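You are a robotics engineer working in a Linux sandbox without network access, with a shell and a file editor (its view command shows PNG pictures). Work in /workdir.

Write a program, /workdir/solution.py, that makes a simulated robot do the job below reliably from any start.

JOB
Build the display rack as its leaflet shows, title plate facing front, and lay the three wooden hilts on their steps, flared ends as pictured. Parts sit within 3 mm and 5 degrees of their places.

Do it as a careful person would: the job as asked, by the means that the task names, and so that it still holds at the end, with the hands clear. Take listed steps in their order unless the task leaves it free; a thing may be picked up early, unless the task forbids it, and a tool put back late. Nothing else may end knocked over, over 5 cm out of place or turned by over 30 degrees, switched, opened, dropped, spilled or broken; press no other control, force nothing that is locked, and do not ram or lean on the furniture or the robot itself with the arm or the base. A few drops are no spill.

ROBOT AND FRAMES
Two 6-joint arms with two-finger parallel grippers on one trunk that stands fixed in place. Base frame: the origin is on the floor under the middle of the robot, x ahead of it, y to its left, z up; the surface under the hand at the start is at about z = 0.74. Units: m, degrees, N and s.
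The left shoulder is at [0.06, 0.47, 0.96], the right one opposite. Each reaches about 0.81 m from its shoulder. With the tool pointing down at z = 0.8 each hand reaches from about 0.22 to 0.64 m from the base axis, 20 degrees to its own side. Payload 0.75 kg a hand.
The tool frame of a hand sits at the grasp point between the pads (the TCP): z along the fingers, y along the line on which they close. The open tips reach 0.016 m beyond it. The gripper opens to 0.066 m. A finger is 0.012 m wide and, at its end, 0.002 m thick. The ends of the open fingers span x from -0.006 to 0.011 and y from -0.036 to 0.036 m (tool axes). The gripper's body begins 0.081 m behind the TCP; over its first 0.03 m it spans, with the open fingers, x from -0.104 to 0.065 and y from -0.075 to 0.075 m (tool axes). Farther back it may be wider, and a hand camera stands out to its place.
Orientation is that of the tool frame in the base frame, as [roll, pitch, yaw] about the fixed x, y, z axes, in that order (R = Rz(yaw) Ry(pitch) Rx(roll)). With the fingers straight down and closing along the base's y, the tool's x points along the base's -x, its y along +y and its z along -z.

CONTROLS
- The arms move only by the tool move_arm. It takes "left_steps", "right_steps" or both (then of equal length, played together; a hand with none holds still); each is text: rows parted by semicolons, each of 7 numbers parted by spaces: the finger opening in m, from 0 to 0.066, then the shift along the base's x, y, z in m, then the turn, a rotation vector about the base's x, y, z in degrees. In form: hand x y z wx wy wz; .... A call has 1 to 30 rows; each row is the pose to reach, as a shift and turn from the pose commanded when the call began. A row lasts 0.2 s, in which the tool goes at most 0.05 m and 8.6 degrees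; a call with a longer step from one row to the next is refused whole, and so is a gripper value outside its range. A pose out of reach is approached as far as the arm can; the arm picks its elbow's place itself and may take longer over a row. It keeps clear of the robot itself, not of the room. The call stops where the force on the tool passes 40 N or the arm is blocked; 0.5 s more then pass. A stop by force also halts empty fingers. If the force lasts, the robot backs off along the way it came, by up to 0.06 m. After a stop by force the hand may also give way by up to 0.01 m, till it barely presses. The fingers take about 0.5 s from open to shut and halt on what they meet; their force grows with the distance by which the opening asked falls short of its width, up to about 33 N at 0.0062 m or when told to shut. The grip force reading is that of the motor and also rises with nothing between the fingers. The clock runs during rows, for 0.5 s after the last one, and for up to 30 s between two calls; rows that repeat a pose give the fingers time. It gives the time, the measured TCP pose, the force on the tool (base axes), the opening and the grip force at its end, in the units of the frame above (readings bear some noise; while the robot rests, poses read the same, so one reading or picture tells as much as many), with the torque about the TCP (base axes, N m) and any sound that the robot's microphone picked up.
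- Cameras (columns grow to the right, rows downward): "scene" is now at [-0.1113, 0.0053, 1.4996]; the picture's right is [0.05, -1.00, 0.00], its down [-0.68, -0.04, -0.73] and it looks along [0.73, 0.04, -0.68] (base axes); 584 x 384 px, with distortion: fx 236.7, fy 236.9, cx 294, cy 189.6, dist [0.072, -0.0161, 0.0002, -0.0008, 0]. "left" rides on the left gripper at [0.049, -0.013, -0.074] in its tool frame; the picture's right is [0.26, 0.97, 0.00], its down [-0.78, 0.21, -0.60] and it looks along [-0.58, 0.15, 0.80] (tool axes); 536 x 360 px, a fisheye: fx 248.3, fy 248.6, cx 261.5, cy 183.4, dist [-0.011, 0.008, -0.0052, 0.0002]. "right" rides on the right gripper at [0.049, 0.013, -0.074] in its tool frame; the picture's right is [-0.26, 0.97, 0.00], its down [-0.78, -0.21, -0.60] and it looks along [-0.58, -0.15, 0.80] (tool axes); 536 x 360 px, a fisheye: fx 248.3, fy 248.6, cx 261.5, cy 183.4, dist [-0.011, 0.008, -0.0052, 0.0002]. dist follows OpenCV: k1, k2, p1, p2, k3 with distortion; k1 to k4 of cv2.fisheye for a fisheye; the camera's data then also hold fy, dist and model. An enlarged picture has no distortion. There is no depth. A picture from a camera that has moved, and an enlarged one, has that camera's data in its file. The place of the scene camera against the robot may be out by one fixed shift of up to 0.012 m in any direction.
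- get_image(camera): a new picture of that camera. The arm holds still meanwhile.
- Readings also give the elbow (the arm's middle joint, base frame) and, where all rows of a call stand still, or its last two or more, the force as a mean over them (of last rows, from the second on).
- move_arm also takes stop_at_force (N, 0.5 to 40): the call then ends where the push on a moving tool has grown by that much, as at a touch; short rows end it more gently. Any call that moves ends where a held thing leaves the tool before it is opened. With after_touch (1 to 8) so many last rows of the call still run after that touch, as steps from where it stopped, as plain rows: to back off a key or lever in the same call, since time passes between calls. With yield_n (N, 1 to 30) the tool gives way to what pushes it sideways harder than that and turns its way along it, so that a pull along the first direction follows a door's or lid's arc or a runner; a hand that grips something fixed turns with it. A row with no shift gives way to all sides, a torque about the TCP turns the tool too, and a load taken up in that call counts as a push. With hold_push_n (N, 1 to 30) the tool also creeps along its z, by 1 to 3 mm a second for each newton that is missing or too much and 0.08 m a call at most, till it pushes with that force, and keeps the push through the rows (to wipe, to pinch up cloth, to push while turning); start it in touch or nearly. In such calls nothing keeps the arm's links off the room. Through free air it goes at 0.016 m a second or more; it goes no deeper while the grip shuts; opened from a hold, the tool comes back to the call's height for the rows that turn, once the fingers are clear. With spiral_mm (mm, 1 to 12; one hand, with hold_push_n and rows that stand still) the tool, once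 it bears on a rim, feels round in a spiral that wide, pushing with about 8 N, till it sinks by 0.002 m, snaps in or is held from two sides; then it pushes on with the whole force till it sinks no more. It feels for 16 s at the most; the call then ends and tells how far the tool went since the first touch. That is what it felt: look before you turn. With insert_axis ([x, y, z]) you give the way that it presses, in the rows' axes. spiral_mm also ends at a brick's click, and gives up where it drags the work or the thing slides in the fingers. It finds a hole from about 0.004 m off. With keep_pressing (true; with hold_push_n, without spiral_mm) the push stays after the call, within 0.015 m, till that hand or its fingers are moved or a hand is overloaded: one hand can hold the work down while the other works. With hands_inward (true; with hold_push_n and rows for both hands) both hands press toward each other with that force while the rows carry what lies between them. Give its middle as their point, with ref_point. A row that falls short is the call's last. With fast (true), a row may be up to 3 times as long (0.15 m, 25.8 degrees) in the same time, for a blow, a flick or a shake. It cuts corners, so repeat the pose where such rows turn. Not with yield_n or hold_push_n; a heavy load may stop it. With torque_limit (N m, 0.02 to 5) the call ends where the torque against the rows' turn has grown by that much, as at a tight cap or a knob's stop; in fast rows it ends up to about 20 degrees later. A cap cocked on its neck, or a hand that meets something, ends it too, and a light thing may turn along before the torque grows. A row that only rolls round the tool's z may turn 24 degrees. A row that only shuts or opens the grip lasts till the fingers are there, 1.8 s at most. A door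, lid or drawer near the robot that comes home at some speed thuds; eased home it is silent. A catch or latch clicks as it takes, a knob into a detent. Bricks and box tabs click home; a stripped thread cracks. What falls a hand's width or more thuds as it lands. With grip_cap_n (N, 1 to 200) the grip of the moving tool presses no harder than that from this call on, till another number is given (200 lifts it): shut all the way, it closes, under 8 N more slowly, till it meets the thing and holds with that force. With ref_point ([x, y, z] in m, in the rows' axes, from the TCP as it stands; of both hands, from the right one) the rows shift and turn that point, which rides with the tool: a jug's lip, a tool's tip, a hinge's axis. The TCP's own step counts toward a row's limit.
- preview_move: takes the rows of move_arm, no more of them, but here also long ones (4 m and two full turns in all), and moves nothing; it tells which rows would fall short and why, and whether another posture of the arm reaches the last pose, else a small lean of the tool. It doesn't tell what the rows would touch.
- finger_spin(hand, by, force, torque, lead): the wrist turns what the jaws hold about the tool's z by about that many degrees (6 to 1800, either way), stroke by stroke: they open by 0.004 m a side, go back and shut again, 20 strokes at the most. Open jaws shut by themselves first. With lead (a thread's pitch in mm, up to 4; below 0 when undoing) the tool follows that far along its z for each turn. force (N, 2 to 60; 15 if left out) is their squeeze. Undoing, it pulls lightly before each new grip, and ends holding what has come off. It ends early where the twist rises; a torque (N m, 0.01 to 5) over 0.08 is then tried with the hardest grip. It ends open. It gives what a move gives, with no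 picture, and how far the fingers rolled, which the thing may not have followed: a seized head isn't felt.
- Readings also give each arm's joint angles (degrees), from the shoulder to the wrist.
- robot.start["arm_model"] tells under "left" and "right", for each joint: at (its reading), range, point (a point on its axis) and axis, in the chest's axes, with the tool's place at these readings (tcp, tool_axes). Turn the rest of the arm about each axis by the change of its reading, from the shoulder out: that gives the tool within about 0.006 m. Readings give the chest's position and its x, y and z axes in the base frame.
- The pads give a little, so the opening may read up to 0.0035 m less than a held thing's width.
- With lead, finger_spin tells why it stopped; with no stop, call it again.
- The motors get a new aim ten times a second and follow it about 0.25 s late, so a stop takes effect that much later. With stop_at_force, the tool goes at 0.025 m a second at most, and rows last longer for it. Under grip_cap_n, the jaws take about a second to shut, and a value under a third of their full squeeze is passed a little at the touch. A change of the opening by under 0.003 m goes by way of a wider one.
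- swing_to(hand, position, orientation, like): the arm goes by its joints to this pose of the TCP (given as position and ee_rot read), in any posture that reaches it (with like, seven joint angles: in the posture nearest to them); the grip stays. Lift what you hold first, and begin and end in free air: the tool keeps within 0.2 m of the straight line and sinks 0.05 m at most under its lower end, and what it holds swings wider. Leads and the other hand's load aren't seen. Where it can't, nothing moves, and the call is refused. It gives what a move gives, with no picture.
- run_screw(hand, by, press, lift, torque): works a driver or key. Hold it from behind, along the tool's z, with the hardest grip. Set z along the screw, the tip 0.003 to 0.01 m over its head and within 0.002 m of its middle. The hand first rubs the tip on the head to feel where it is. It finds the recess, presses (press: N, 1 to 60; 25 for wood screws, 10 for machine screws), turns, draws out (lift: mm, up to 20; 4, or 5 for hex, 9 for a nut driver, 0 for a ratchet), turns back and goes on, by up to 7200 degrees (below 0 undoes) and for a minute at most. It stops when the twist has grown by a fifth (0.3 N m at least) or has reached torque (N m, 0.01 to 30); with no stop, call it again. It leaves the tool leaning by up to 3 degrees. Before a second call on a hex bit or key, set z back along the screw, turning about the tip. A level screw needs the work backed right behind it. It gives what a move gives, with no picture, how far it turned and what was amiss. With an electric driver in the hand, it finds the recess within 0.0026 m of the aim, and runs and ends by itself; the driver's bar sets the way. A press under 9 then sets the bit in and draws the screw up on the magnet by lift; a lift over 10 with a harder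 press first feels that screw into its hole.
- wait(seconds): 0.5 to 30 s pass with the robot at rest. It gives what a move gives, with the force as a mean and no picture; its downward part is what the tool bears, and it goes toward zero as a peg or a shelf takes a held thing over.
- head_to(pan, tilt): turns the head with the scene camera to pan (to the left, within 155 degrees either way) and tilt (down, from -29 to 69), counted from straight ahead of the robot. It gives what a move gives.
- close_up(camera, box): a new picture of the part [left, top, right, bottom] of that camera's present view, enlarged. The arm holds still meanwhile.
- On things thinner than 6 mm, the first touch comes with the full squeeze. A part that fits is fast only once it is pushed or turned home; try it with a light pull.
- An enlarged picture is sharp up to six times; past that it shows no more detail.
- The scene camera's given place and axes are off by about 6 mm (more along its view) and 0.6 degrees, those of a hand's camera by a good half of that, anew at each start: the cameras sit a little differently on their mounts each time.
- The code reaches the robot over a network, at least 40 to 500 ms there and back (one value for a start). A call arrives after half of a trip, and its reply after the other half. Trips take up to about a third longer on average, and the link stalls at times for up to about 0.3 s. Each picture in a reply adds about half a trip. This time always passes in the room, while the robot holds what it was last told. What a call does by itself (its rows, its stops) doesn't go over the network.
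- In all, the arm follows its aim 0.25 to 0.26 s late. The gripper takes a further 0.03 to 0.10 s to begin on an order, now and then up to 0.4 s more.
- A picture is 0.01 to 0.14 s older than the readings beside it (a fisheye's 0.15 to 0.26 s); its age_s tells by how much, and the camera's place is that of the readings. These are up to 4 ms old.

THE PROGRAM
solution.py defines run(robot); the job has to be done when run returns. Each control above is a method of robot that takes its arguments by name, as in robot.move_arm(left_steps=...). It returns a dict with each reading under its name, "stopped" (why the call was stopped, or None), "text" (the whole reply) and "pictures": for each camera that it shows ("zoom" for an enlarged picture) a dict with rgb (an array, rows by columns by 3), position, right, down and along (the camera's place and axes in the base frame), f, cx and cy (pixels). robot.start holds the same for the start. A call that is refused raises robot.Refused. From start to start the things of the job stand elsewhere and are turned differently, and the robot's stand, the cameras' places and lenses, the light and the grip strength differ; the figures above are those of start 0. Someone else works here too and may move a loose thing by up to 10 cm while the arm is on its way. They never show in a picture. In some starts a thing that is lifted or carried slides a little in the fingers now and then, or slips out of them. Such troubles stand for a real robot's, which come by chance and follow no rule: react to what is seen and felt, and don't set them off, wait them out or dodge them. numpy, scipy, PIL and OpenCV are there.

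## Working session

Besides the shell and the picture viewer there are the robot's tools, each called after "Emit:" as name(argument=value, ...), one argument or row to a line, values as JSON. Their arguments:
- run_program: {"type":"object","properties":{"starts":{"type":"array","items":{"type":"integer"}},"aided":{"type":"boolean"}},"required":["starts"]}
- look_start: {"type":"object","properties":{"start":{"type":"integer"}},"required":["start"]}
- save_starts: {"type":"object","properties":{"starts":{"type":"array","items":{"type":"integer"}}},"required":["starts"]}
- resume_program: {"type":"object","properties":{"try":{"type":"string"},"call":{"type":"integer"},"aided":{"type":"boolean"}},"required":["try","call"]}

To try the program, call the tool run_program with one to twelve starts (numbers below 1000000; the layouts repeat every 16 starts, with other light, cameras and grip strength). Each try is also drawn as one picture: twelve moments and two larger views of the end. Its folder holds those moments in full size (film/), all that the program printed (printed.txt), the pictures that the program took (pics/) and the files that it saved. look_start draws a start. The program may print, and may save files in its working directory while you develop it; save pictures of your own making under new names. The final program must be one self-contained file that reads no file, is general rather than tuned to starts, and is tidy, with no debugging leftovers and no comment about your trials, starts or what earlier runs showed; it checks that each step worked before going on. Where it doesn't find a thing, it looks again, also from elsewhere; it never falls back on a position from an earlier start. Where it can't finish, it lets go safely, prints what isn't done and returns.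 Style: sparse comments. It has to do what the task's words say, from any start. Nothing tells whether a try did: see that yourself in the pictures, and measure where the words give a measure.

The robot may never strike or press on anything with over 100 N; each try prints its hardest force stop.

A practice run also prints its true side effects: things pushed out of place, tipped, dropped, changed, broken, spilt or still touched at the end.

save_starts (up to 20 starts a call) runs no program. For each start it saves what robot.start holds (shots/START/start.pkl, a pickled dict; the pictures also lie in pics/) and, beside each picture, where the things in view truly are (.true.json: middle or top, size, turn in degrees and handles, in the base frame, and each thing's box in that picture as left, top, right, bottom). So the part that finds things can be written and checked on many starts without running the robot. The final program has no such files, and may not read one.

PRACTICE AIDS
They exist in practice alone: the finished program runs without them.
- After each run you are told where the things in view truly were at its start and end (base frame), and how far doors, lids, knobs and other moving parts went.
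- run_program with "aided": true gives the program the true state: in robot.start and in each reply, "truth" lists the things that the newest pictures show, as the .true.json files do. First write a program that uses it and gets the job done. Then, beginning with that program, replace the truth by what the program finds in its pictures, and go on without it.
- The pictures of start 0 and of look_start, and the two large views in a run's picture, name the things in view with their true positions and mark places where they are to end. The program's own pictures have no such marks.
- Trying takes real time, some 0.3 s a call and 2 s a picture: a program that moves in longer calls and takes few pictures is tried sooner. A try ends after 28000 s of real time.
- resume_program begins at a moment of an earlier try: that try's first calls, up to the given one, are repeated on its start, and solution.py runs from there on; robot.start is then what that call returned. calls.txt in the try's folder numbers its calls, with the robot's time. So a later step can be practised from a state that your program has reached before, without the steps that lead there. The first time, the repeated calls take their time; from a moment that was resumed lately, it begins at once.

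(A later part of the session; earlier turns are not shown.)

```bash
cd /workdir && ls && wc -l src/*.py && cat mk.py && cat build.py
```

```text
build.py
bun.py
bundle.py
calib.pkl
cams.pkl
dev.py
errfit.py
errmodel.py
exp
explib.py
fitgeo.py
geo.json
mk.py
mont.py
pics
plot.py
py
rect0.py
runs
shots
solution.py
src
start0
tmp
   304 src/a_geom.py
   283 src/b_vision.py
    75 src/c_kin.py
   136 src/d_parts.py
   354 src/e_arm.py
   117 src/f_kinds.py
   263 src/g_find.py
   371 src/h_plan.py
   579 src/i_job.py
  2482 total
"""./py mk.py [stop=NAME] [resume=RUN:CALL] [extra files]: debug build"""
import sys,glob,pickle,base64,zlib
s=''.join(open(f).read() for f in sorted(glob.glob('/workdir/src/*.py')))+open('/workdir/exp/debug.py').read()
for a in sys.argv[1:]:
    if a.startswith('stop='): s+='\nSTOP_AFTER=%r\n'%a[5:]
    elif a.startswith('skip='): s+='\nSKIP=%r\n'%a[5:].split(',')
    elif a.startswith('maxt='): s+='\nMAXT=%s\n'%a[5:]
    elif a.startswith('resume='):
        R=[]
        for x in a[7:].split(','):
            run,call=x.split(':'); S=pickle.load(open('/workdir/runs/%s/states.pkl'%run,'rb')); t=[float(l.split()[1]) for l in open('/workdir/runs/%s/calls.txt'%run) if l.split()[0]==call][0]
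            R.append(dict(start=S['start'],state=S[int(call)],call=int(call),time=t))
        s+='\nimport base64,zlib\nRESUME=pickle.loads(zlib.decompress(base64.b64decode(%r)))\n'%base64.b64encode(zlib.compress(pickle.dumps(R)))
    else: s+=open(a).read()
compile(s,'solution.py','exec'); open('/workdir/solution.py','w').write(s)
import sys,glob
parts=[open(f).read() for f in sorted(glob.glob('/workdir/src/*.py'))]+[open(f).read() for f in sys.argv[1:]]
open('/workdir/solution.py','w').write(''.join(parts))
compile(''.join(parts),'solution.py','exec')
```

```bash
cd /workdir && cat src/i_job.py
```

```text
# ---------------------------------------------------------------- the job

STILL = spread([0.45, 0.3, 0.45], [0.6, 0.9, 0.6])
SNUG = spread([1.5, 0.5, 1.5], [1.2, 3, 1.2])
SLID = spread([6, 0.6, 6], [2, 13, 2])


class Job:
    def __init__(self, robot):
        self.robot, self.bench = robot, Bench(robot)
        self.arms = {}
        for side in SIDES:
            Arm(robot, side, self.arms)
        self.goals = leaflet(self.bench.kinds, self.bench.plinth)

    # -- getting about

    def obstacles(self, arm):
        other = self.arms[-arm.side]
        return self.bench.obstacles([arm.held], other.body(other.q))

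    def go(self, arm, T, opening=None):
        q = arm.solve(T, margin=0.0)
        if q is None:
            raise Trouble("the %s arm doesn't reach that far" % arm.name)
        arm.follow(arm.route(q, self.obstacles(arm), opening), opening=opening)

    def park(self, arm):
        if not arm.resting:
            arm.follow(arm.route(arm.rest, self.obstacles(arm)))

    def move_by(self, arm, *shifts, **options):
        """Takes the first of these shifts that the arm can make."""
        for shift in shifts:
            T = shifted(arm.tool.world, shift)
            if arm.line(T) is not None:
                return arm.glide(T, **options)

    def stand_off(self, arm, T, opening):
        """A pose behind a grasp from which the hand can look before it is near anything."""
        obstacles, poses = self.obstacles(arm), [backed(T, mm) for mm in (BACK_OFF, 60, 80, 100, 30)]
        poses = [P for P in poses if arm.line(P, T) is not None] or [T]
        return max(poses, key=lambda P: obstacles.clearance(arm.hand(P, opening), 15 * MM))

    def withdraw(self, arm):
        back = -arm.tool.world[:3, 2]
        self.move_by(arm, back * BACK_OFF * MM, back * 25 * MM, 30 * MM * EZ, touching=True)

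    # -- seeing

    def silhouette(self, *arms):
        return [Frame(T, shape=shape, grow=2 * MM) for arm in arms
                for T, shape in arm.hand(arm.tool.world, arm.width) + arm.limbs(arm.q)]

    def locate(self, arm, view, landmarks):
        """Fits a hand's camera to things that stand still."""
        doubt = arm.doubt
        view.bystanders = arm.fingers + self.silhouette(self.arms[-arm.side])
        for arm.doubt in (doubt, 9 * doubt):
            arm.predict()
            fit = Fit([view], landmarks, self.bench.blockers, [arm.camera])
            if np.sqrt(np.diag(arm.expected)[:3].max()) * view.f[0] > 0.37:
                fit.search()
            quality, count = fit.refine().quality()
            if quality > 0.45:
                return True
            if count < 150:
                break
        arm.doubt = doubt
        arm.predict()
        return False

    def look(self, arm, parts=(), goal=None):
        """Fits the cameras and the parts within their priors. At a goal the head and the idle hand look too."""
        bench, other, views, free, located = self.bench, self.arms[-arm.side], [], list(parts), []
        landmarks = [t for t in bench.things if t not in parts]
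        if goal:
            views.append(bench.close_up(goal.focus, self.silhouette(*self.arms.values())))
            free += [bench.head] + [host.expect(host.play) for host in goal.hosts]
        if goal and other.resting:
            view = other.picture(goal.focus)
            if self.locate(other, view, landmarks):
                views, located = views + [view], [other]
        views.insert(0, arm.picture(goal.focus if goal and arm.resting else None))
        located += [arm] * self.locate(arm, views[0], landmarks)
        for part in parts:
            Fit(views, [part], bench.blockers, [part]).search(3, 800)
        fit = Fit(views, bench.things, bench.blockers, [a.camera for a in located] + free).refine()
        for a in located:
            a.learn()
        for view in views:
            bench.balance([view])
        for part in parts:
            part.rate(fit)
        return fit

    def look_at_held(self, arm, goal=None):
        """Takes the part to sit in the fingers as it did, unless another pose fits clearly better."""
        part, start = arm.held, arm.held.T
        grip = inv(arm.tool.T @ pose(TIP * MM)) @ start
        views = self.look(arm, [part.expect(carried(STILL, grip))], goal).views
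        best = part.merit, part.T
        for sigma, doubt, enough, count in ((SNUG, 0.03, 0.72, 800), (SLID, 0.06, 0.6, 3000)):
            if best[0] < enough:
                part.expect(carried(sigma, grip), start)
                part.rate(Fit(views, [part], self.bench.blockers, [part]).search(4, count).refine())
                best = (part.merit, part.T) if part.merit > best[0] + doubt else best
        part.merit, part.T = best

    def stand_back(self):
        for arm in self.arms.values():
            self.park(arm)

    def inspect(self, goal, part):
        """Looks at a part near its seat with the hands out of the way."""
        self.stand_back()
        self.look(self.arms[1], [part.loosen(spread(3, 3))], goal)

    def survey(self, kinds):
        self.stand_back()
        views = self.bench.photograph(self.silhouette(*self.arms.values()))
        self.bench.hunt(kinds, views)
        return views

    def get_bearings(self):
        for arm in self.arms.values():
            arm.follow([arm.rest])
        base = self.bench.find_kit()
        for arm in self.arms.values():
            arm.base = base
            arm.place(arm.q)
        self.survey(self.bench.kinds)
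        for arm in self.arms.values():
            arm.overlook(np.array([10, -40 * arm.side, 80]) * MM)
            for x, y, yaw, tilt in ((-0.12, 0.2, 0, 5), (-0.06, 0.26, 80, 20), (-0.1, 0.13, -80, -20)):
                T = pose([x, y * arm.side, 0.2], rot(EZ, yaw * arm.side) @ rot(EY, -tilt) @ DOWN)
                if arm.solve(T) is not None:
                    self.go(arm, T)
                    view = self.look(arm).views[0]
                    if arm.mount_quality < 0.85:
                        arm.calibrate(view)
            self.park(arm)

    def search(self, goal):
        """Looks for parts: from the head, also in the seat into which one may have fallen, then with the hands."""
        bench, kind = self.bench, goal.kind
        views = self.survey([kind])
        bench.adopt([bench.examine(kind, goal.world, views, FALLEN)], 0.55)
        if not bench.loose(kind):
            bench.hunt([kind], views, thorough=True, enough=0.55)
        spots = grid((-0.26, -0.5), (0.24, 0.52), 0.17)
        for spot in sorted(spots, key=lambda p: np.linalg.norm(p[:2] - kind.last_seen[:2])):
            if bench.loose(kind):
                return
            for arm in sorted(self.arms.values(), key=lambda a: -a.side * spot[1]):
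                T = self.vantage(arm, spot)
                if T is not None:
                    self.park(self.arms[-arm.side])
                    self.go(arm, T, WIDEST)
                    bench.hunt([kind], self.look(arm).views, spot[:2] + [[-0.11], [0.11]], thorough=True, enough=0.55)
                    break
        if not bench.loose(kind):
            raise Trouble("no %s is to be found" % kind.name)

    def vantage(self, arm, spot, distance=0.25):
        """A pose of the tool from which the camera looks down on the spot."""
        options, obstacles = [], self.obstacles(arm)
        for yaw, lean in itertools.product(range(0, 360, 30), (-40, -20, 0, 20)):
            R = rot(EZ, yaw) @ rot(EX, 180 + lean)
            T = pose(spot, R) @ pose(-distance * unit([0, -0.25, 1])) @ arm.tool.T
            options.append((0.3 * strain(arm, T) + ((lean + 14) / 25) ** 2, T))

        def exact(low, T, _):
            return (low if obstacles.clearance(arm.body(arm.solve(T, margin=0.02), WIDEST)) > 25 * MM else NEVER), T

        return cheapest(options, exact)[1]

    def sight(self, arm, part):
        """Whether a loose part still lies as it did. If not, the view is searched for it."""
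        bench, before = self.bench, part.world
        views = self.look(arm, [part.loosen(spread(2.5, 2.5))]).views
        if part.merit < 0.6:
            bench.parts.remove(part)
            again = bench.examine(part.kind, before, views, TUMBLED)
            if again.merit > part.merit + 0.04:
                part.T, part.merit = again.T, again.merit
            count, reach = len(bench.parts), 0.015 if part.merit > 0.48 else 0.12
            bench.hunt([part.kind], views, part.centre[:2] + [[-reach], [reach]], True, max(0.55, part.merit + 0.07))
            if any(p.near(part, part.kind.radius) for p in bench.parts[count:]):
                return False
            if part.merit < 0.45 or not bench.missing(part.kind):
                bench.forget([part])
                return False
            bench.parts.append(part)
        distance, turn = gap(before @ pose(part.kind.centre), part.world @ pose(part.kind.centre))
        return distance < 8 * MM and turn < 10

    # -- taking and giving

    def approach(self, arm, part, grasp):
        """Gets onto the line of the grasp, goes nearer along it and looks again."""
        T = part.world @ grasp.T
        x, y, z = apply(inv(T), arm.tool.world[:3, 3]) / MM
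        if np.hypot(x, y) > 4:
            arm.glide(backed(T, max(-z, 20)))
        arm.glide(backed(T, 20))
        self.look(arm, [part.loosen(spread(0.8, 0.7))])
        if part.merit < 0.35:
            self.miss(arm, part, grasp)

    def miss(self, arm, part, grasp):
        part.misses.append(grasp.T)
        arm.grip(grasp.opening)
        self.withdraw(arm)
        raise Trouble("the %s wasn't caught" % part.name)

    def close_on(self, arm, part, grasp):
        for back in (9, 3, 0):
            arm.glide(backed(part.world @ grasp.T, back), rest=back == 0)
        T = part.world @ grasp.T
        if gap(arm.tool.world, T)[0] > 1.5 * MM:
            arm.inch(arm.tool.world[:3, 3], [T[:3, 3]], T[:3, 2])
        arm.grip(0)
        if not max(EMPTY, 0.85 * grasp.width - 2) < arm.width < grasp.width + 1.4:
            self.miss(arm, part, grasp)
        between_fingers = inv(arm.tool.world) @ T
        part.parent, part.T = arm.camera, arm.tool.T @ pose(between_fingers[:3, 3] * [1, 0, 1]) @ inv(grasp.T)
        arm.held = part

    def pick(self, arm, part, grasp, goal):
        engaged = goal.engaged(part)
        self.park(self.arms[-arm.side])
        part.kind.last_seen = part.centre
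        self.go(arm, self.stand_off(arm, part.world @ grasp.T, grasp.opening), grasp.opening)
        if not self.sight(arm, part):
            return
        self.approach(arm, part, grasp)
        self.close_on(arm, part, grasp)
        if not engaged:
            self.move_by(arm, 22 * MM * EZ, 12 * MM * EZ, speed=0.25, touching=True)
            self.move_by(arm, 50 * MM * EZ, 25 * MM * EZ)
        self.look_at_held(arm, goal if engaged else None)

    def let_go(self, arm, by=10):
        part, arm.held = arm.held, None
        if part.parent is arm.camera:
            part.attach(None)
        arm.relax()
        arm.grip(min(arm.width + by, WIDEST))
        self.withdraw(arm)

    def hand_over(self, giver, X, grasp):
        taker, part = self.arms[-giver.side], giver.held
        self.park(taker)
        self.go(giver, giver.tool_for(X))
        self.look_at_held(giver)
        self.go(taker, self.stand_off(taker, part.world @ grasp.T, grasp.opening), grasp.opening)
        self.look(taker, [part.loosen(spread(1, 0.7))])
        self.approach(taker, part, grasp)
        self.close_on(taker, part, grasp)
        self.let_go(giver, 14)
        self.park(giver)
        self.look_at_held(taker)

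    def put_down(self, arm, goal):
        """Lays what the hand holds on a free spot, turned much as it is needed, to be found and taken anew."""
        part, kind, obstacles = arm.held, arm.held.kind, self.obstacles(arm)
        shoulder, options = apply(arm.base, arm.chain.shoulder), []
        for down, yaw in itertools.product(kind.downs[:2], range(0, 360, 30)):
            down = min((part.world[:3, :3] @ S[:3, :3] @ unit(down) for S in kind.turns), key=lambda d: d[2])
            R = align(down, -EZ) @ part.world[:3, :3]
            rest = kind.resting(rot(EZ, yaw + np.degrees(np.arctan2(R[0, 1], R[1, 1]))) @ R)
            turn = min(gap(rest @ S, goal.world)[1] for S in kind.turns) / 30 + between(down, -EZ) / 60
            for spot in grid((-0.17, -0.43), (0.3, 0.41), 0.04):
                X = shifted(rest, spot + 3 * MM * EZ)
                far = (np.linalg.norm((spot - shoulder)[:2]) - 0.44) / 0.08
                body = [(shifted(X, 7 * MM * EZ), kind.shape)]
                if abs(far) < 3 and obstacles.clearance(body, 5 * MM, 4 * MM) > 4 * MM:
                    effort = sum(strain(arm, arm.tool_for(shifted(X, up * EZ))) for up in (0, 0.05))
                    options.append((turn + far ** 2 + effort, X))

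        def exact(cost, X, _):
            body = arm.hand(arm.tool_for(X), arm.width + 10) + [(shifted(X, 7 * MM * EZ), part.shape)]
            return cost + 3 * tight(obstacles, body), X

        X = cheapest(options, exact, most=300)[1]
        if X is not None:
            self.go(arm, arm.tool_for(shifted(X, 0.05 * EZ)))
            arm.glide(arm.tool_for(shifted(X, -3 * MM * EZ)), 0.25, touching=True)
        self.let_go(arm)
        self.bench.parts.remove(part)
        part.kind.last_seen = part.centre

    # -- setting in

    def slant(self, arm, goal):
        """A sideways drift for the approach that keeps the big joints turning one way and the part clear."""
        q, obstacles = arm.solve(arm.tool_for(goal.before(0)), margin=0.0), self.obstacles(arm)
        if q is None:
            raise Trouble("the %s arm doesn't reach the place" % arm.name)
        rates = np.linalg.inv(arm.motion(q, apply(goal.before(0), goal.nose)))[:3, :3]

        def worth(u):
            margin = np.abs(rates @ (goal.way - u)) / np.linalg.norm(np.cross(rates, goal.way), axis=1)
            X = goal.before(14, 14 * MM * u)
            room = obstacles.clearance([(X, goal.kind.shape)] + arm.hand(arm.tool_for(X), arm.width), 5 * MM)
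            return min(margin.min(), 0.2) + 0.08 * room / MM

        return max((0.22 * rot(goal.way, a) @ EX for a in range(0, 360, 30)), key=worth)

    def stir(self, arm, goal, due):
        ring = [goal.across(60 * k) * goal.catch * (0.4 + k / 14) for k in range(13)]
        moves = [goal.before(0, r) @ inv(goal.before(0)) for r in ring]
        arm.stir(apply(arm.held.world, goal.nose), due, goal.way, moves)

    def enter(self, arm, goal, bias):
        """Brings the nose into the hole, stirring it where it bears on the rim."""
        part, way = arm.held, goal.way
        u = self.slant(arm, goal) * goal.leaves
        for attempt in range(9):
            aim = bias + goal.across(137.5 * attempt) * 0.75 * np.sqrt(max(attempt - 1, 0))

            def stop(mm):
                return goal.before(mm, (aim + u * max(mm - 1, 0)) * MM)

            def lag():
                return (due - apply(part.world, goal.nose)) @ way / MM

            arm.glide(arm.tool_for(stop(goal.lead_in)), touching=True)
            arm.glide(arm.tool_for(stop(7.5)), 0.15, rest=1, touching=not goal.leaves)
            self.look_at_held(arm, goal)
            if part.merit < 0.35:
                raise Trouble("the %s can't be seen in the fingers" % part.name)
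            nose = apply(part.world, goal.nose)
            if gap(part.world, stop(7.5))[1] > goal.skew:
                continue
            for stage in ([4.5], [2]):
                targets = [apply(stop(mm), goal.nose) for mm in stage]
                due = arm.inch(nose, targets if goal.leaves else [nose + way * (way @ (targets[0] - nose))], way)
                nose = due + 0.55 * (apply(part.world, goal.nose) - due)
            if np.linalg.norm(np.cross(nose - targets[0], way)) > goal.catch:
                continue
            aside = (nose - targets[0]) * (not goal.leaves)
            for stage in goal.probes:
                nose = due = arm.inch(nose, [apply(stop(mm), goal.nose) + aside for mm in stage], way)
                if lag() > goal.give:
                    self.stir(arm, goal, due)
                if lag() > goal.give:
                    break
            else:
                return
        raise Trouble("the %s doesn't go in" % part.name)

    def press_home(self, arm, goal):
        for push, near in ((4, 1.5), (6, 2), (8, 3)):
            shift = goal.way * (goal.error(arm.held.world)[0] + push) * MM
            due = apply(arm.held.world, goal.nose) + shift
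            self.move_by(arm, shift, speed=0.1, touching=True)
            if push > 4:
                self.stir(arm, goal, due)
            arm.relax()
            self.look_at_held(arm, goal)
            short = goal.error(arm.held.world)[0]
            if short < near:
                return short > -3
        return False

    def slide_home(self, arm, goal):
        """Keeps the fingers on the line through the windows. Where the rail binds, it eases off and tries higher."""
        part, way, binds, fresh = arm.held, goal.way, 0, 0
        for _ in range(30):
            if fresh <= 0 or goal.error(part.world)[0] < 8:
                self.look_at_held(arm, goal)
                fresh = 3
            short = goal.error(part.world)[0]
            if abs(short) < goal.tolerance:
                return True
            local = apply(inv(part.world), apply(arm.tool.world, TIP * MM)) * EX
            held, line = apply(part.world, local), apply(goal.world, local) - way * short * MM
            step = way * np.clip(short, -12, 12) * MM
            target = held + 0.6 * (line + EZ * (0, 2, -1, 3.5)[binds] * MM - held)
            due = arm.inch(held, [target + step * s for s in (0.5, 1)], way)
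            fresh -= 1
            if (due - apply(part.world, local)) @ unit(step) > 4 * MM:
                binds, fresh = binds + 1, 0
                arm.relax()
                self.move_by(arm, -3 * MM * unit(step), speed=0.15, touching=True)
                if binds > 3:
                    break
        raise Trouble("the rail binds")

    def push_home(self, goal, part):
        """Pushes the rail along with shut fingertips: held fast, it would bind between the two windows."""
        sign, extra = np.sign(goal.short(part)), 0.0
        way = goal.way * sign

        def end():
            return goal.ends(part)[int(sign < 0)]

        def touching(point):
            return pose(point - R @ tip, R)

        arm, R, tip = Planner(self.bench, self.arms, goal).prod(end(), way, abs(goal.short(part)))
        self.park(self.arms[-arm.side])
        self.go(arm, touching(end() - 20 * MM * way), 0)
        self.look(arm, [part.loosen(spread(1, 0.5))], goal)
        arm.glide(touching(end() - 6 * MM * way))
        self.look(arm, [part.loosen(spread(1, 0.5))], goal)
        for _ in range(18):
            rest = sign * goal.short(part)
            if rest < 0.5 * MM or goal.stage([part]) is not goal:
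                break
            step = min(rest - 2.5 * MM, 12 * MM) if rest > 5 * MM else rest - 0.2 * MM
            target = end() + way * (step + extra)
            arm.glide(touching(target - 2 * MM * way), 0.12, touching=True)
            if rest < 5 * MM:
                for share in (0.6, 1):
                    point = apply(arm.tool.world, tip)
                    arm.inch(point, [point + share * way * (way @ (target - point))], way)
            reached = apply(arm.tool.world, tip)
            part.T = shifted(part.T, way * max(way @ (reached - end()) - extra, 0))
            arm.glide(touching(reached - 5 * MM * way), 0.15, touching=True)
            self.look(arm, [part.loosen(spread([0.5, 2, 0.5], 0.4))], goal)
            extra = np.clip(way @ (reached - end()), -2 * MM, 3 * MM)
        self.withdraw(arm)
        arm.grip(30)

    def insert(self, arm, goal):
        part, bias = arm.held, np.zeros(3)
        for _ in range(3):
            if goal.error(part.world)[0] > goal.depth - 3:
                self.enter(arm, goal, bias)
            if (self.press_home if goal.firm else self.slide_home)(arm, goal):
                return
            # A long tenon that leans has one end in its slot and the other on the rim.
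            lean = np.cross(goal.way, logr(part.world[:3, :3] @ goal.world[:3, :3].T))
            bias = bias + unit(lean) * (part.kind.radius > 0.04 and np.linalg.norm(lean) > 0.05)
            arm.glide(arm.tool_for(goal.before(8)), touching=True)
        raise Trouble("the %s jams" % part.name)

    def lay(self, arm, goal):
        """Centres the hilt and lowers it till it all but lies in its saddles: under a push it would slide along."""
        part = arm.held
        for attempt in range(10):
            if not attempt or gap(part.world, goal.world)[1] > goal.skew:
                arm.glide(arm.tool_for(goal.before(0)), 0.3, rest=1, touching=True)
            else:
                arm.inch(part.world[:3, 3], [goal.before(2 - goal.depth)[:3, 3]], goal.way)
            self.look_at_held(arm, goal)
            short, aside = goal.error(part.world)
            if short < 3 and (np.abs(aside) < [2, 0.9, 1]).all():
                return
        if short > 6:
            raise Trouble("the %s doesn't come down on its saddles" % part.name)

    def set_in(self, arm, goal):
        part = arm.held
        if not goal.engaged(part):
            high = arm.tool_for(goal.before(35))
            self.go(arm, high if arm.solve(high) is not None else arm.tool_for(goal.before(20)))
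            self.look_at_held(arm, goal)
        (self.lay if isinstance(goal, Cradle) else self.insert)(arm, goal)
        self.let_go(arm)
        self.look(arm, [part.loosen(spread(1.2, 1.2))], goal)

    # -- the steps

    def advance(self, goal):
        """Does what comes next for this goal."""
        arm, parts = next((a for a in self.arms.values() if a.held), None), self.bench.loose(goal.kind)
        if isinstance(goal, Tie):
            part = parts[0]
            self.let_go(arm) if arm else self.push_home(goal, part)
        elif arm is None:
            plan = Planner(self.bench, self.arms, goal).fetch(parts)
            if plan is None:
                self.bench.forget(parts)
                raise Trouble("no hand gets at the %s" % goal.kind.name)
            return self.pick(*plan, goal)
        else:
            part = arm.held
            if not goal.engaged(part) and not self.ready(arm, goal):
                return
            self.park(self.arms[-arm.side])
            self.set_in(arm, goal)
        if part.merit < 0.4:
            self.inspect(goal, part)
        self.judge(goal, part)

    def judge(self, goal, part, slack=0.0):
        if part.merit < 0.4:
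            self.bench.parts.remove(part)
        elif goal.met(part, slack):
            goal.book(part)

    def ready(self, arm, goal):
        """Whether the grasp will do for the goal. If not, the part changes hands or is laid down."""
        part, planner = arm.held, Planner(self.bench, self.arms, goal)
        grasp = Grasp(inv(part.world) @ arm.tool.world, arm.width + 1)
        plan = planner.onward(arm, grasp, 1)[1]
        plan = planner.onward(arm, grasp, 2)[1] if plan is None else plan
        if plan is None:
            self.put_down(arm, goal)
        elif isinstance(plan, tuple):
            self.hand_over(arm, *plan)
        else:
            part.T = part.T @ inv(plan)
            return True

    def recover(self, goal, give_up):
        """Forgets a part that has slipped out. Giving up, the hand parts with what it holds."""
        for arm in self.arms.values():
            if arm.held and arm.width < EMPTY:
                arm.held.kind.last_seen = arm.held.centre
                self.bench.parts.remove(arm.held)
                arm.held = None
                arm.grip(30)
            if arm.held and give_up:
                self.let_go(arm) if goal.engaged(arm.held) else self.put_down(arm, goal)

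    def achieve(self, goal):
        troubles, shaken, known = 0, False, 1
        for _ in range(25):
            try:
                if shaken:
                    self.recover(goal, troubles % 2 == 0)
                    shaken = False
                if len(self.bench.loose(goal.kind)) < known:
                    self.search(goal)
                parts = self.bench.loose(goal.kind)
                known = len(parts)
                self.advance(goal.stage(parts))
                if goal.part:
                    return
            except Trouble as trouble:
                print("%s: %s" % (goal.name, trouble))
                troubles, shaken = troubles + 1, True
                if troubles > 6:
                    break
        raise Trouble("the %s isn't in place" % goal.name)

    def work(self):
        self.get_bearings()
        for goal in self.goals:
            self.achieve(goal)
        for goal in self.goals:
            if isinstance(goal, Cradle):
                self.review(goal)

    def review(self, goal):
        """Sees that a part is still in its place, and puts it back if it isn't."""
        part = goal.reopen()
        self.inspect(goal, part)
        self.judge(goal, part, 0.7)
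        if not goal.part:
            self.achieve(goal)

    def retire(self):
        """Lays down whatever is still held and takes the hands away."""
        for goal in [g for g in self.goals if g.part is None][:1] * 2:
            with contextlib.suppress(Trouble):
                self.recover(goal, True)
        for arm in self.arms.values():
            with contextlib.suppress(Trouble):
                if arm.held:
                    self.let_go(arm)
                self.park(arm)


def run(robot):
    job = Job(robot)
    try:
        job.work()
        print("The rack is built.")
    except (Trouble, robot.Refused, ValueError, LookupError) as trouble:
        print("Stopped: %s. Not done: %s." % (trouble, ", ".join(g.name for g in job.goals if g.part is None)))
    job.retire()
```

```bash
cd /workdir && cat exp/debug.py && cat tmp/tr.sh
```

```text
import pickle, time, traceback
np.set_printoptions(precision=2,suppress=True,linewidth=220)
RESUME=None; STOP_AFTER=None; MAXT=99; NT=[]
class Skip(BaseException): pass
def stop_now(): NT.clear(); raise Skip
LOG=[]; STATES={}; OUT=open('trace.txt','w')
def say(*a): print(*a,file=OUT,flush=True)
class Wrap:
    def __init__(s,r,n=0): s.r=r; s.start=r.start; s.Refused=r.Refused; s.n=n; s.t=0; s.pic=0
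    def __getattr__(s,n):
        def f(**k):
            o=getattr(s.r,n)(**k); s.n+=1; s.t=o.get('time',s.t); s.last=o
            LOG.append((s.n,n,k,{a:b for a,b in o.items() if a not in('pictures','text')}))
            snd=[l for l in o['text'].split('\n') if 'sound' in l.lower() or 'hear' in l.lower()]
            if snd: say('   SOUND',s.n,snd)
            return o
        return f
def overlay(view,marks,gain=1.3):
    im=np.ascontiguousarray((255*(view.rgb/255.)**(1/gain)).astype(np.uint8)[...,::-1])
    for m in marks:
        uv=view.project(apply(m.thing.world,m.P)); sup=getattr(m,'support',np.zeros(len(m)))
        for p,s in zip(uv,sup): cv2.circle(im,(int(p[0]*16),int(p[1]*16)),11,(0,255,0) if s>0.4 else (0,0,255),-1,cv2.LINE_AA,4)
    return im
def mmdeg(d): return np.r_[d[:3]*1000,np.degrees(d[3:])].round(1)
def diff(A,B): return np.r_[(B-A)[:3,3]*1000,np.degrees(logr(B[:3,:3]@A[:3,:3].T))]
def toolinfo(T): z=T[:3,2]; return 'tilt %2.0f az %4.0f camz %.1f'%(between(z,-EZ),np.degrees(np.arctan2(z[1],z[0])),(T@nominal_mount(1))[2,2])
def patch(cls):
    def deco(f):
        old=getattr(cls,f.__name__); setattr(cls,f.__name__,lambda self,*a,**k:f(old,self,*a,**k))
    return deco
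@patch(Job)
def look(old,self,arm,parts=(),goal=None):
    hosts=goal.hosts if goal else []
    t=time.process_time(); rel=[p.T for p in parts]; hb=[h.world for h in hosts]; c0=arm.camera.T
    fit=old(self,arm,parts,goal); n=self.robot.n; V=fit.views
    Q=lambda *a:' '.join('%.2f/%d'%fit.quality(*a,view=v) for v in V)
    s='  look %d %s q%s cam %s'%(n,arm.name[0],Q(),mmdeg(offset(c0,arm.camera.T))[:3])
    for p,T in zip(parts,rel): C=pose(p.kind.centre); s+=' | %s m%.2f %s %s'%(p.name,p.merit,Q(p),mmdeg(offset(T@C,p.T@C)))
    for h,T in zip(hosts,hb): s+=' | host %.2f/%d %s roll %.1f'%(*fit.quality(h),(h.T[:3,3]*1000).round(1),np.degrees(logr(h.T[:3,:3]))[0])
    if getattr(self,'watch',None): s+=' SHORT %.2f'%(self.watch[0].short(self.watch[1])*1000)
    say(s); cv2.imwrite('o_%04d.jpg'%n,np.hstack([np.pad(overlay(v,[m for m in fit.marks if m.view is v]),((0,max(w.size[1] for w in V)-v.size[1]),(0,0),(0,0))) for v in V]),[1,88])
    return fit
@patch(Job)
def close_on(old,self,arm,part,grasp):
    T=part.world@grasp.T; say(' close_on',self.robot.n,arm.name,part.name,toolinfo(T),'at',(apply(grasp.T,[0.003,0,0.013])*1000).round(),'w',grasp.width,'centre',(part.centre*1000).round(1))
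    try: old(self,arm,part,grasp)
    finally: say('   closed',self.robot.n,'width %.1f'%arm.width,'off',diff(T,arm.tool.world))
@patch(Job)
def set_in(old,self,arm,goal):
    T=arm.tool_for(goal.world); q=arm.solve(T,0); self.goal=goal; self.pushes=0; self.tries=0
    say(' set_in',self.robot.n,goal.name,arm.name,toolinfo(T),None if q is None else np.degrees(q).round()); part=arm.held
    old(self,arm,goal); say('   result',diff(goal.world,part.world),'merit %.2f'%part.merit)
    SUM.append('%d/%d'%(self.pushes,self.tries))
@patch(Arm)
def inch(old,self,point,targets,way):
    if self.held is None:
        loc=apply(inv(self.tool.world),point); due=old(self,point,targets,way); say('   prod inch',JOB[0].robot.n,'want %.2f got %s'%((targets[-1]-point)@way*1000,((apply(self.tool.world,loc)-point)*1000).round(2))); return due
    j=JOB[0]; g=j.goal; loc=apply(inv(self.held.world),point); due=old(self,point,targets,way); N=lambda p:g.error(shifted(g.world,p-apply(g.world,g.nose)))
    isnose=np.linalg.norm(loc-g.nose)<0.012
    e=g.error(self.held.world) if isnose else N(apply(self.held.world,loc)); ew=N(targets[-1]); ed=N(due); h=ew[0]-g.depth
    j.pushes+=len(targets)>2; j.tries+=abs(h-4.5)<0.3
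    say('   %s %d h %.1f->%.1f aim %s plan %s err %s rot %s F %s'%('slide' if not isnose else 'PUSH' if h<0 else 'inch',j.robot.n,h,e[0]-g.depth,ew[1].round(1),(ed[1]-ew[1]).round(1),(e[1]-ew[1]).round(1),diff(g.world,self.held.world)[3:].round(1),np.round(j.robot.last[self.name+'_contact_force'])))
    return due
@patch(Arm)
def stir(old,self,*a):
    j=JOB[0]; g=j.goal; old(self,*a); e=g.error(self.held.world); SUM.append('s')
    say('   STIR %d h %.1f err %s F %s'%(j.robot.n,e[0]-g.depth,e[1].round(1),np.round(j.robot.last[self.name+'_contact_force'])))
@patch(Job)
def press_home(old,self,arm,goal):
    r=old(self,arm,goal); say('   home',self.robot.n,r,diff(goal.world,arm.held.world),'w %.1f'%arm.width); return r
@patch(Job)
def look_at_held(old,self,arm,goal=None):
    p=arm.held; T=p.T; old(self,arm,goal); C=pose(p.kind.centre); d=mmdeg(offset(T@C,p.T@C))
    if np.abs(d).max()>1.5: say('    shifted in hand m%.2f'%p.merit,d)
@patch(Job)
def slide_home(old,self,arm,goal):
    r=old(self,arm,goal); say('   home',self.robot.n,r,diff(goal.world,arm.held.world),'w %.1f'%arm.width); return r
@patch(Job)
def push_home(old,self,goal,part):
    say(' nudge',self.robot.n,'short %.1f'%(goal.short(part)*1000)); SUM.append('N'); self.watch=(goal,part)
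    try: old(self,goal,part)
    finally: self.watch=None
    say('   result',diff(goal.world,part.world))
@patch(Planner)
def prod(old,self,*a):
    r=old(self,*a); say('   prod',r[0].name,toolinfo(pose(R=r[1]))); return r
@patch(Job)
def hand_over(old,self,giver,X,grasp): say(' hand_over',self.robot.n,(X[:3,3]*1000).round(),toolinfo(giver.tool_for(X))); SUM.append('H'); old(self,giver,X,grasp)
@patch(Job)
def inspect(old,self,goal,part): say(' inspect',self.robot.n,goal.name); old(self,goal,part); say('   result',diff(goal.world,part.world),'merit %.2f'%part.merit)
@patch(Job)
def put_down(old,self,*a): say(' put_down',self.robot.n); SUM.append('PUT'); old(self,*a)
@patch(Job)
def search(old,self,kind): say(' search',self.robot.n,kind.name); SUM.append('SEARCH'); old(self,kind)
@patch(Job)
def sight(old,self,arm,part):
    r=old(self,arm,part)
    if not r: say('   NOT AS EXPECTED',part.merit); SUM.append('moved')
    return r
@patch(Trouble)
def __init__(old,self,*a):
    old(self,*a)
    if JOB: say(' TROUBLE',JOB[0].robot.n,a[0][:100],[round(x.width,1) for x in JOB[0].arms.values()]); SUM.append('T'); NT.append(1)
@patch(Job)
def recover(old,self,*a): (len(NT)>MAXT) and stop_now(); old(self,*a)
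@patch(Bench)
def hunt(old,self,*a,**k):
    n=len(self.parts); t=time.process_time(); old(self,*a,**k)
    say('  hunt %.1fs'%(time.process_time()-t),[(p.name,round(float(p.merit),2),(p.centre*1000).round().astype(int).tolist(),round(between(p.world[:3,2],EZ))) for p in self.parts[n:]])
ARM=('rest','astray','base','mount','error','doubt','told','bias','way','aim','q','opening','width','mount_quality')
def snapshot(j):
    b=j.bench; fr=[None,b.plinth,j.arms[1].camera,j.arms[-1].camera]+b.parts
    return dict(parts=[(p.name,p.T,fr.index(p.parent),p.placed,getattr(p,'play',None)) for p in b.parts],plinth=b.plinth.T,head=(b.head.T,b.head.cov),
        whole=dict(f=b.whole.f[0],fy=b.whole.f[1],cx=b.whole.c[0],cy=b.whole.c[1],model=b.whole.model,dist=b.whole.k,shape=b.whole.rgb.shape),
        arms={s:({k:copy.deepcopy(getattr(a,k)) for k in ARM},a.tool.T,fr.index(a.held)) for s,a in j.arms.items()},goals=[fr.index(g.part) if g.part in fr else 0 for g in j.goals])
def restore(j,st):
    b=j.bench; K={k.name:k for k in b.kinds}; b.parts=[Part(K[p[0]],p[1],FLAT) for p in st['parts']]; fr=[None,b.plinth,j.arms[1].camera,j.arms[-1].camera]+b.parts
    for p,d in zip(b.parts,st['parts']): p.parent,p.placed,p.play,p.merit=fr[d[2]],d[3],d[4],0.8
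    b.plinth.T=st['plinth']; b.head=Frame(st['head'][0]); b.head.cov=st['head'][1]; b.whole=View(dict(st['whole'],rgb=np.zeros(st['whole']['shape'],np.uint8)),b.head)
    for s,(d,T,h) in st['arms'].items():
        a=j.arms[s]; a.__dict__.update(d); a.tool.T=T; a.held=fr[h]; a.place(a.q)
        for sd,f in zip(SIDES,a.fingers): f.T=at(0,sd*a.width/2,0)
    for g,i in zip(j.goals,st['goals']):
        g.part=fr[i]
        if g.part: g.part.play=g.play
@patch(Job)
def advance(old,self,goal):
    STATES[self.robot.n]=dict(snapshot(self),time=self.robot.t); pickle.dump(STATES,open('states.pkl','wb')); say('-- state',self.robot.n,goal.name,'t=%.0f'%self.robot.t); old(self,goal)
class Done(BaseException): pass
@patch(Job)
def achieve(old,self,goal):
    if goal.part: return
    if goal.host.part is None or any(u.part is None for u in goal.uprights) or goal.name in SKIP: return
    SUM.clear(); NT.clear(); say('=====',goal.name,self.robot.n)
    try: old(self,goal)
    except (Skip,Trouble):
        SUM.append('FAILED'); FAILS.append(1)
        try: self.recover(goal,True)
        except (Skip,Trouble): raise Done
        if len(FAILS)>2: raise Done
    finally: ALL.append('%s: %s'%(goal.name.replace(' saddle of step ','').replace('right','R').replace('left','L'),' '.join(SUM)))
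    if STOP_AFTER and goal.name==STOP_AFTER: raise Done
SUM=[]; ALL=[]; JOB=[]; FAILS=[]; SKIP=()
@patch(Job)
def __init__(old,self,robot):
    if RESUME:
        keep=Arm.anchor,Arm.calibrate; Arm.anchor=lambda s:None; Arm.calibrate=lambda s,v:None; robot.start=RESUME['start']
    old(self,robot); JOB.append(self)
    if RESUME: Arm.anchor,Arm.calibrate=keep; restore(self,RESUME['state']); self.get_bearings=lambda:None
_run=run
def run(robot):
    global RESUME
    if RESUME: RESUME=min(RESUME,key=lambda r:abs(r['time']-robot.start['time']))
    robot=Wrap(robot,RESUME['call'] if RESUME else 0); t=time.time(); robot.t=robot.start['time']
    st=dict(robot.start); st['pictures']={k:dict(p,rgb=np.zeros((8,8,3),np.uint8)) for k,p in st.get('pictures',{}).items()}; STATES['start']=RESUME['start'] if RESUME else st
    try: _run(robot)
    except Done: pass
    except Exception: say(traceback.format_exc()); print(traceback.format_exc()[-900:])
    finally:
        pickle.dump(LOG,open('log.pkl','wb')); print(' | '.join(ALL)); print('calls',robot.n,'sim %.0f real %.0f cpu %.0f'%(robot.t,time.time()-t,time.process_time()))
        if JOB: pickle.dump([(p.name,p.centre,p.world) for p in JOB[0].bench.parts],open('end.pkl','wb'))
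#!/bin/bash
# tr.sh RUN FROM TO : compact trace
sed -n "/$2/,/${3:-ZZZZ}/p" runs/$1/trace.txt | sed -E 's/ plan \[[^]]*\]//; s/ F \[.*//; s/\[ +/[/g; s/ +/ /g; s/-0\. /0 /g; s/-0\.\]/0]/g; s/([0-9])\. /\1 /g; s/([0-9])\.\]/\1]/g; s/ +\]/]/g' | { if [ -z "$H" ]; then sed -E 's/ \| host [^|S]*//g'; else cat; fi; } | cut -c1-${W:-170}
```

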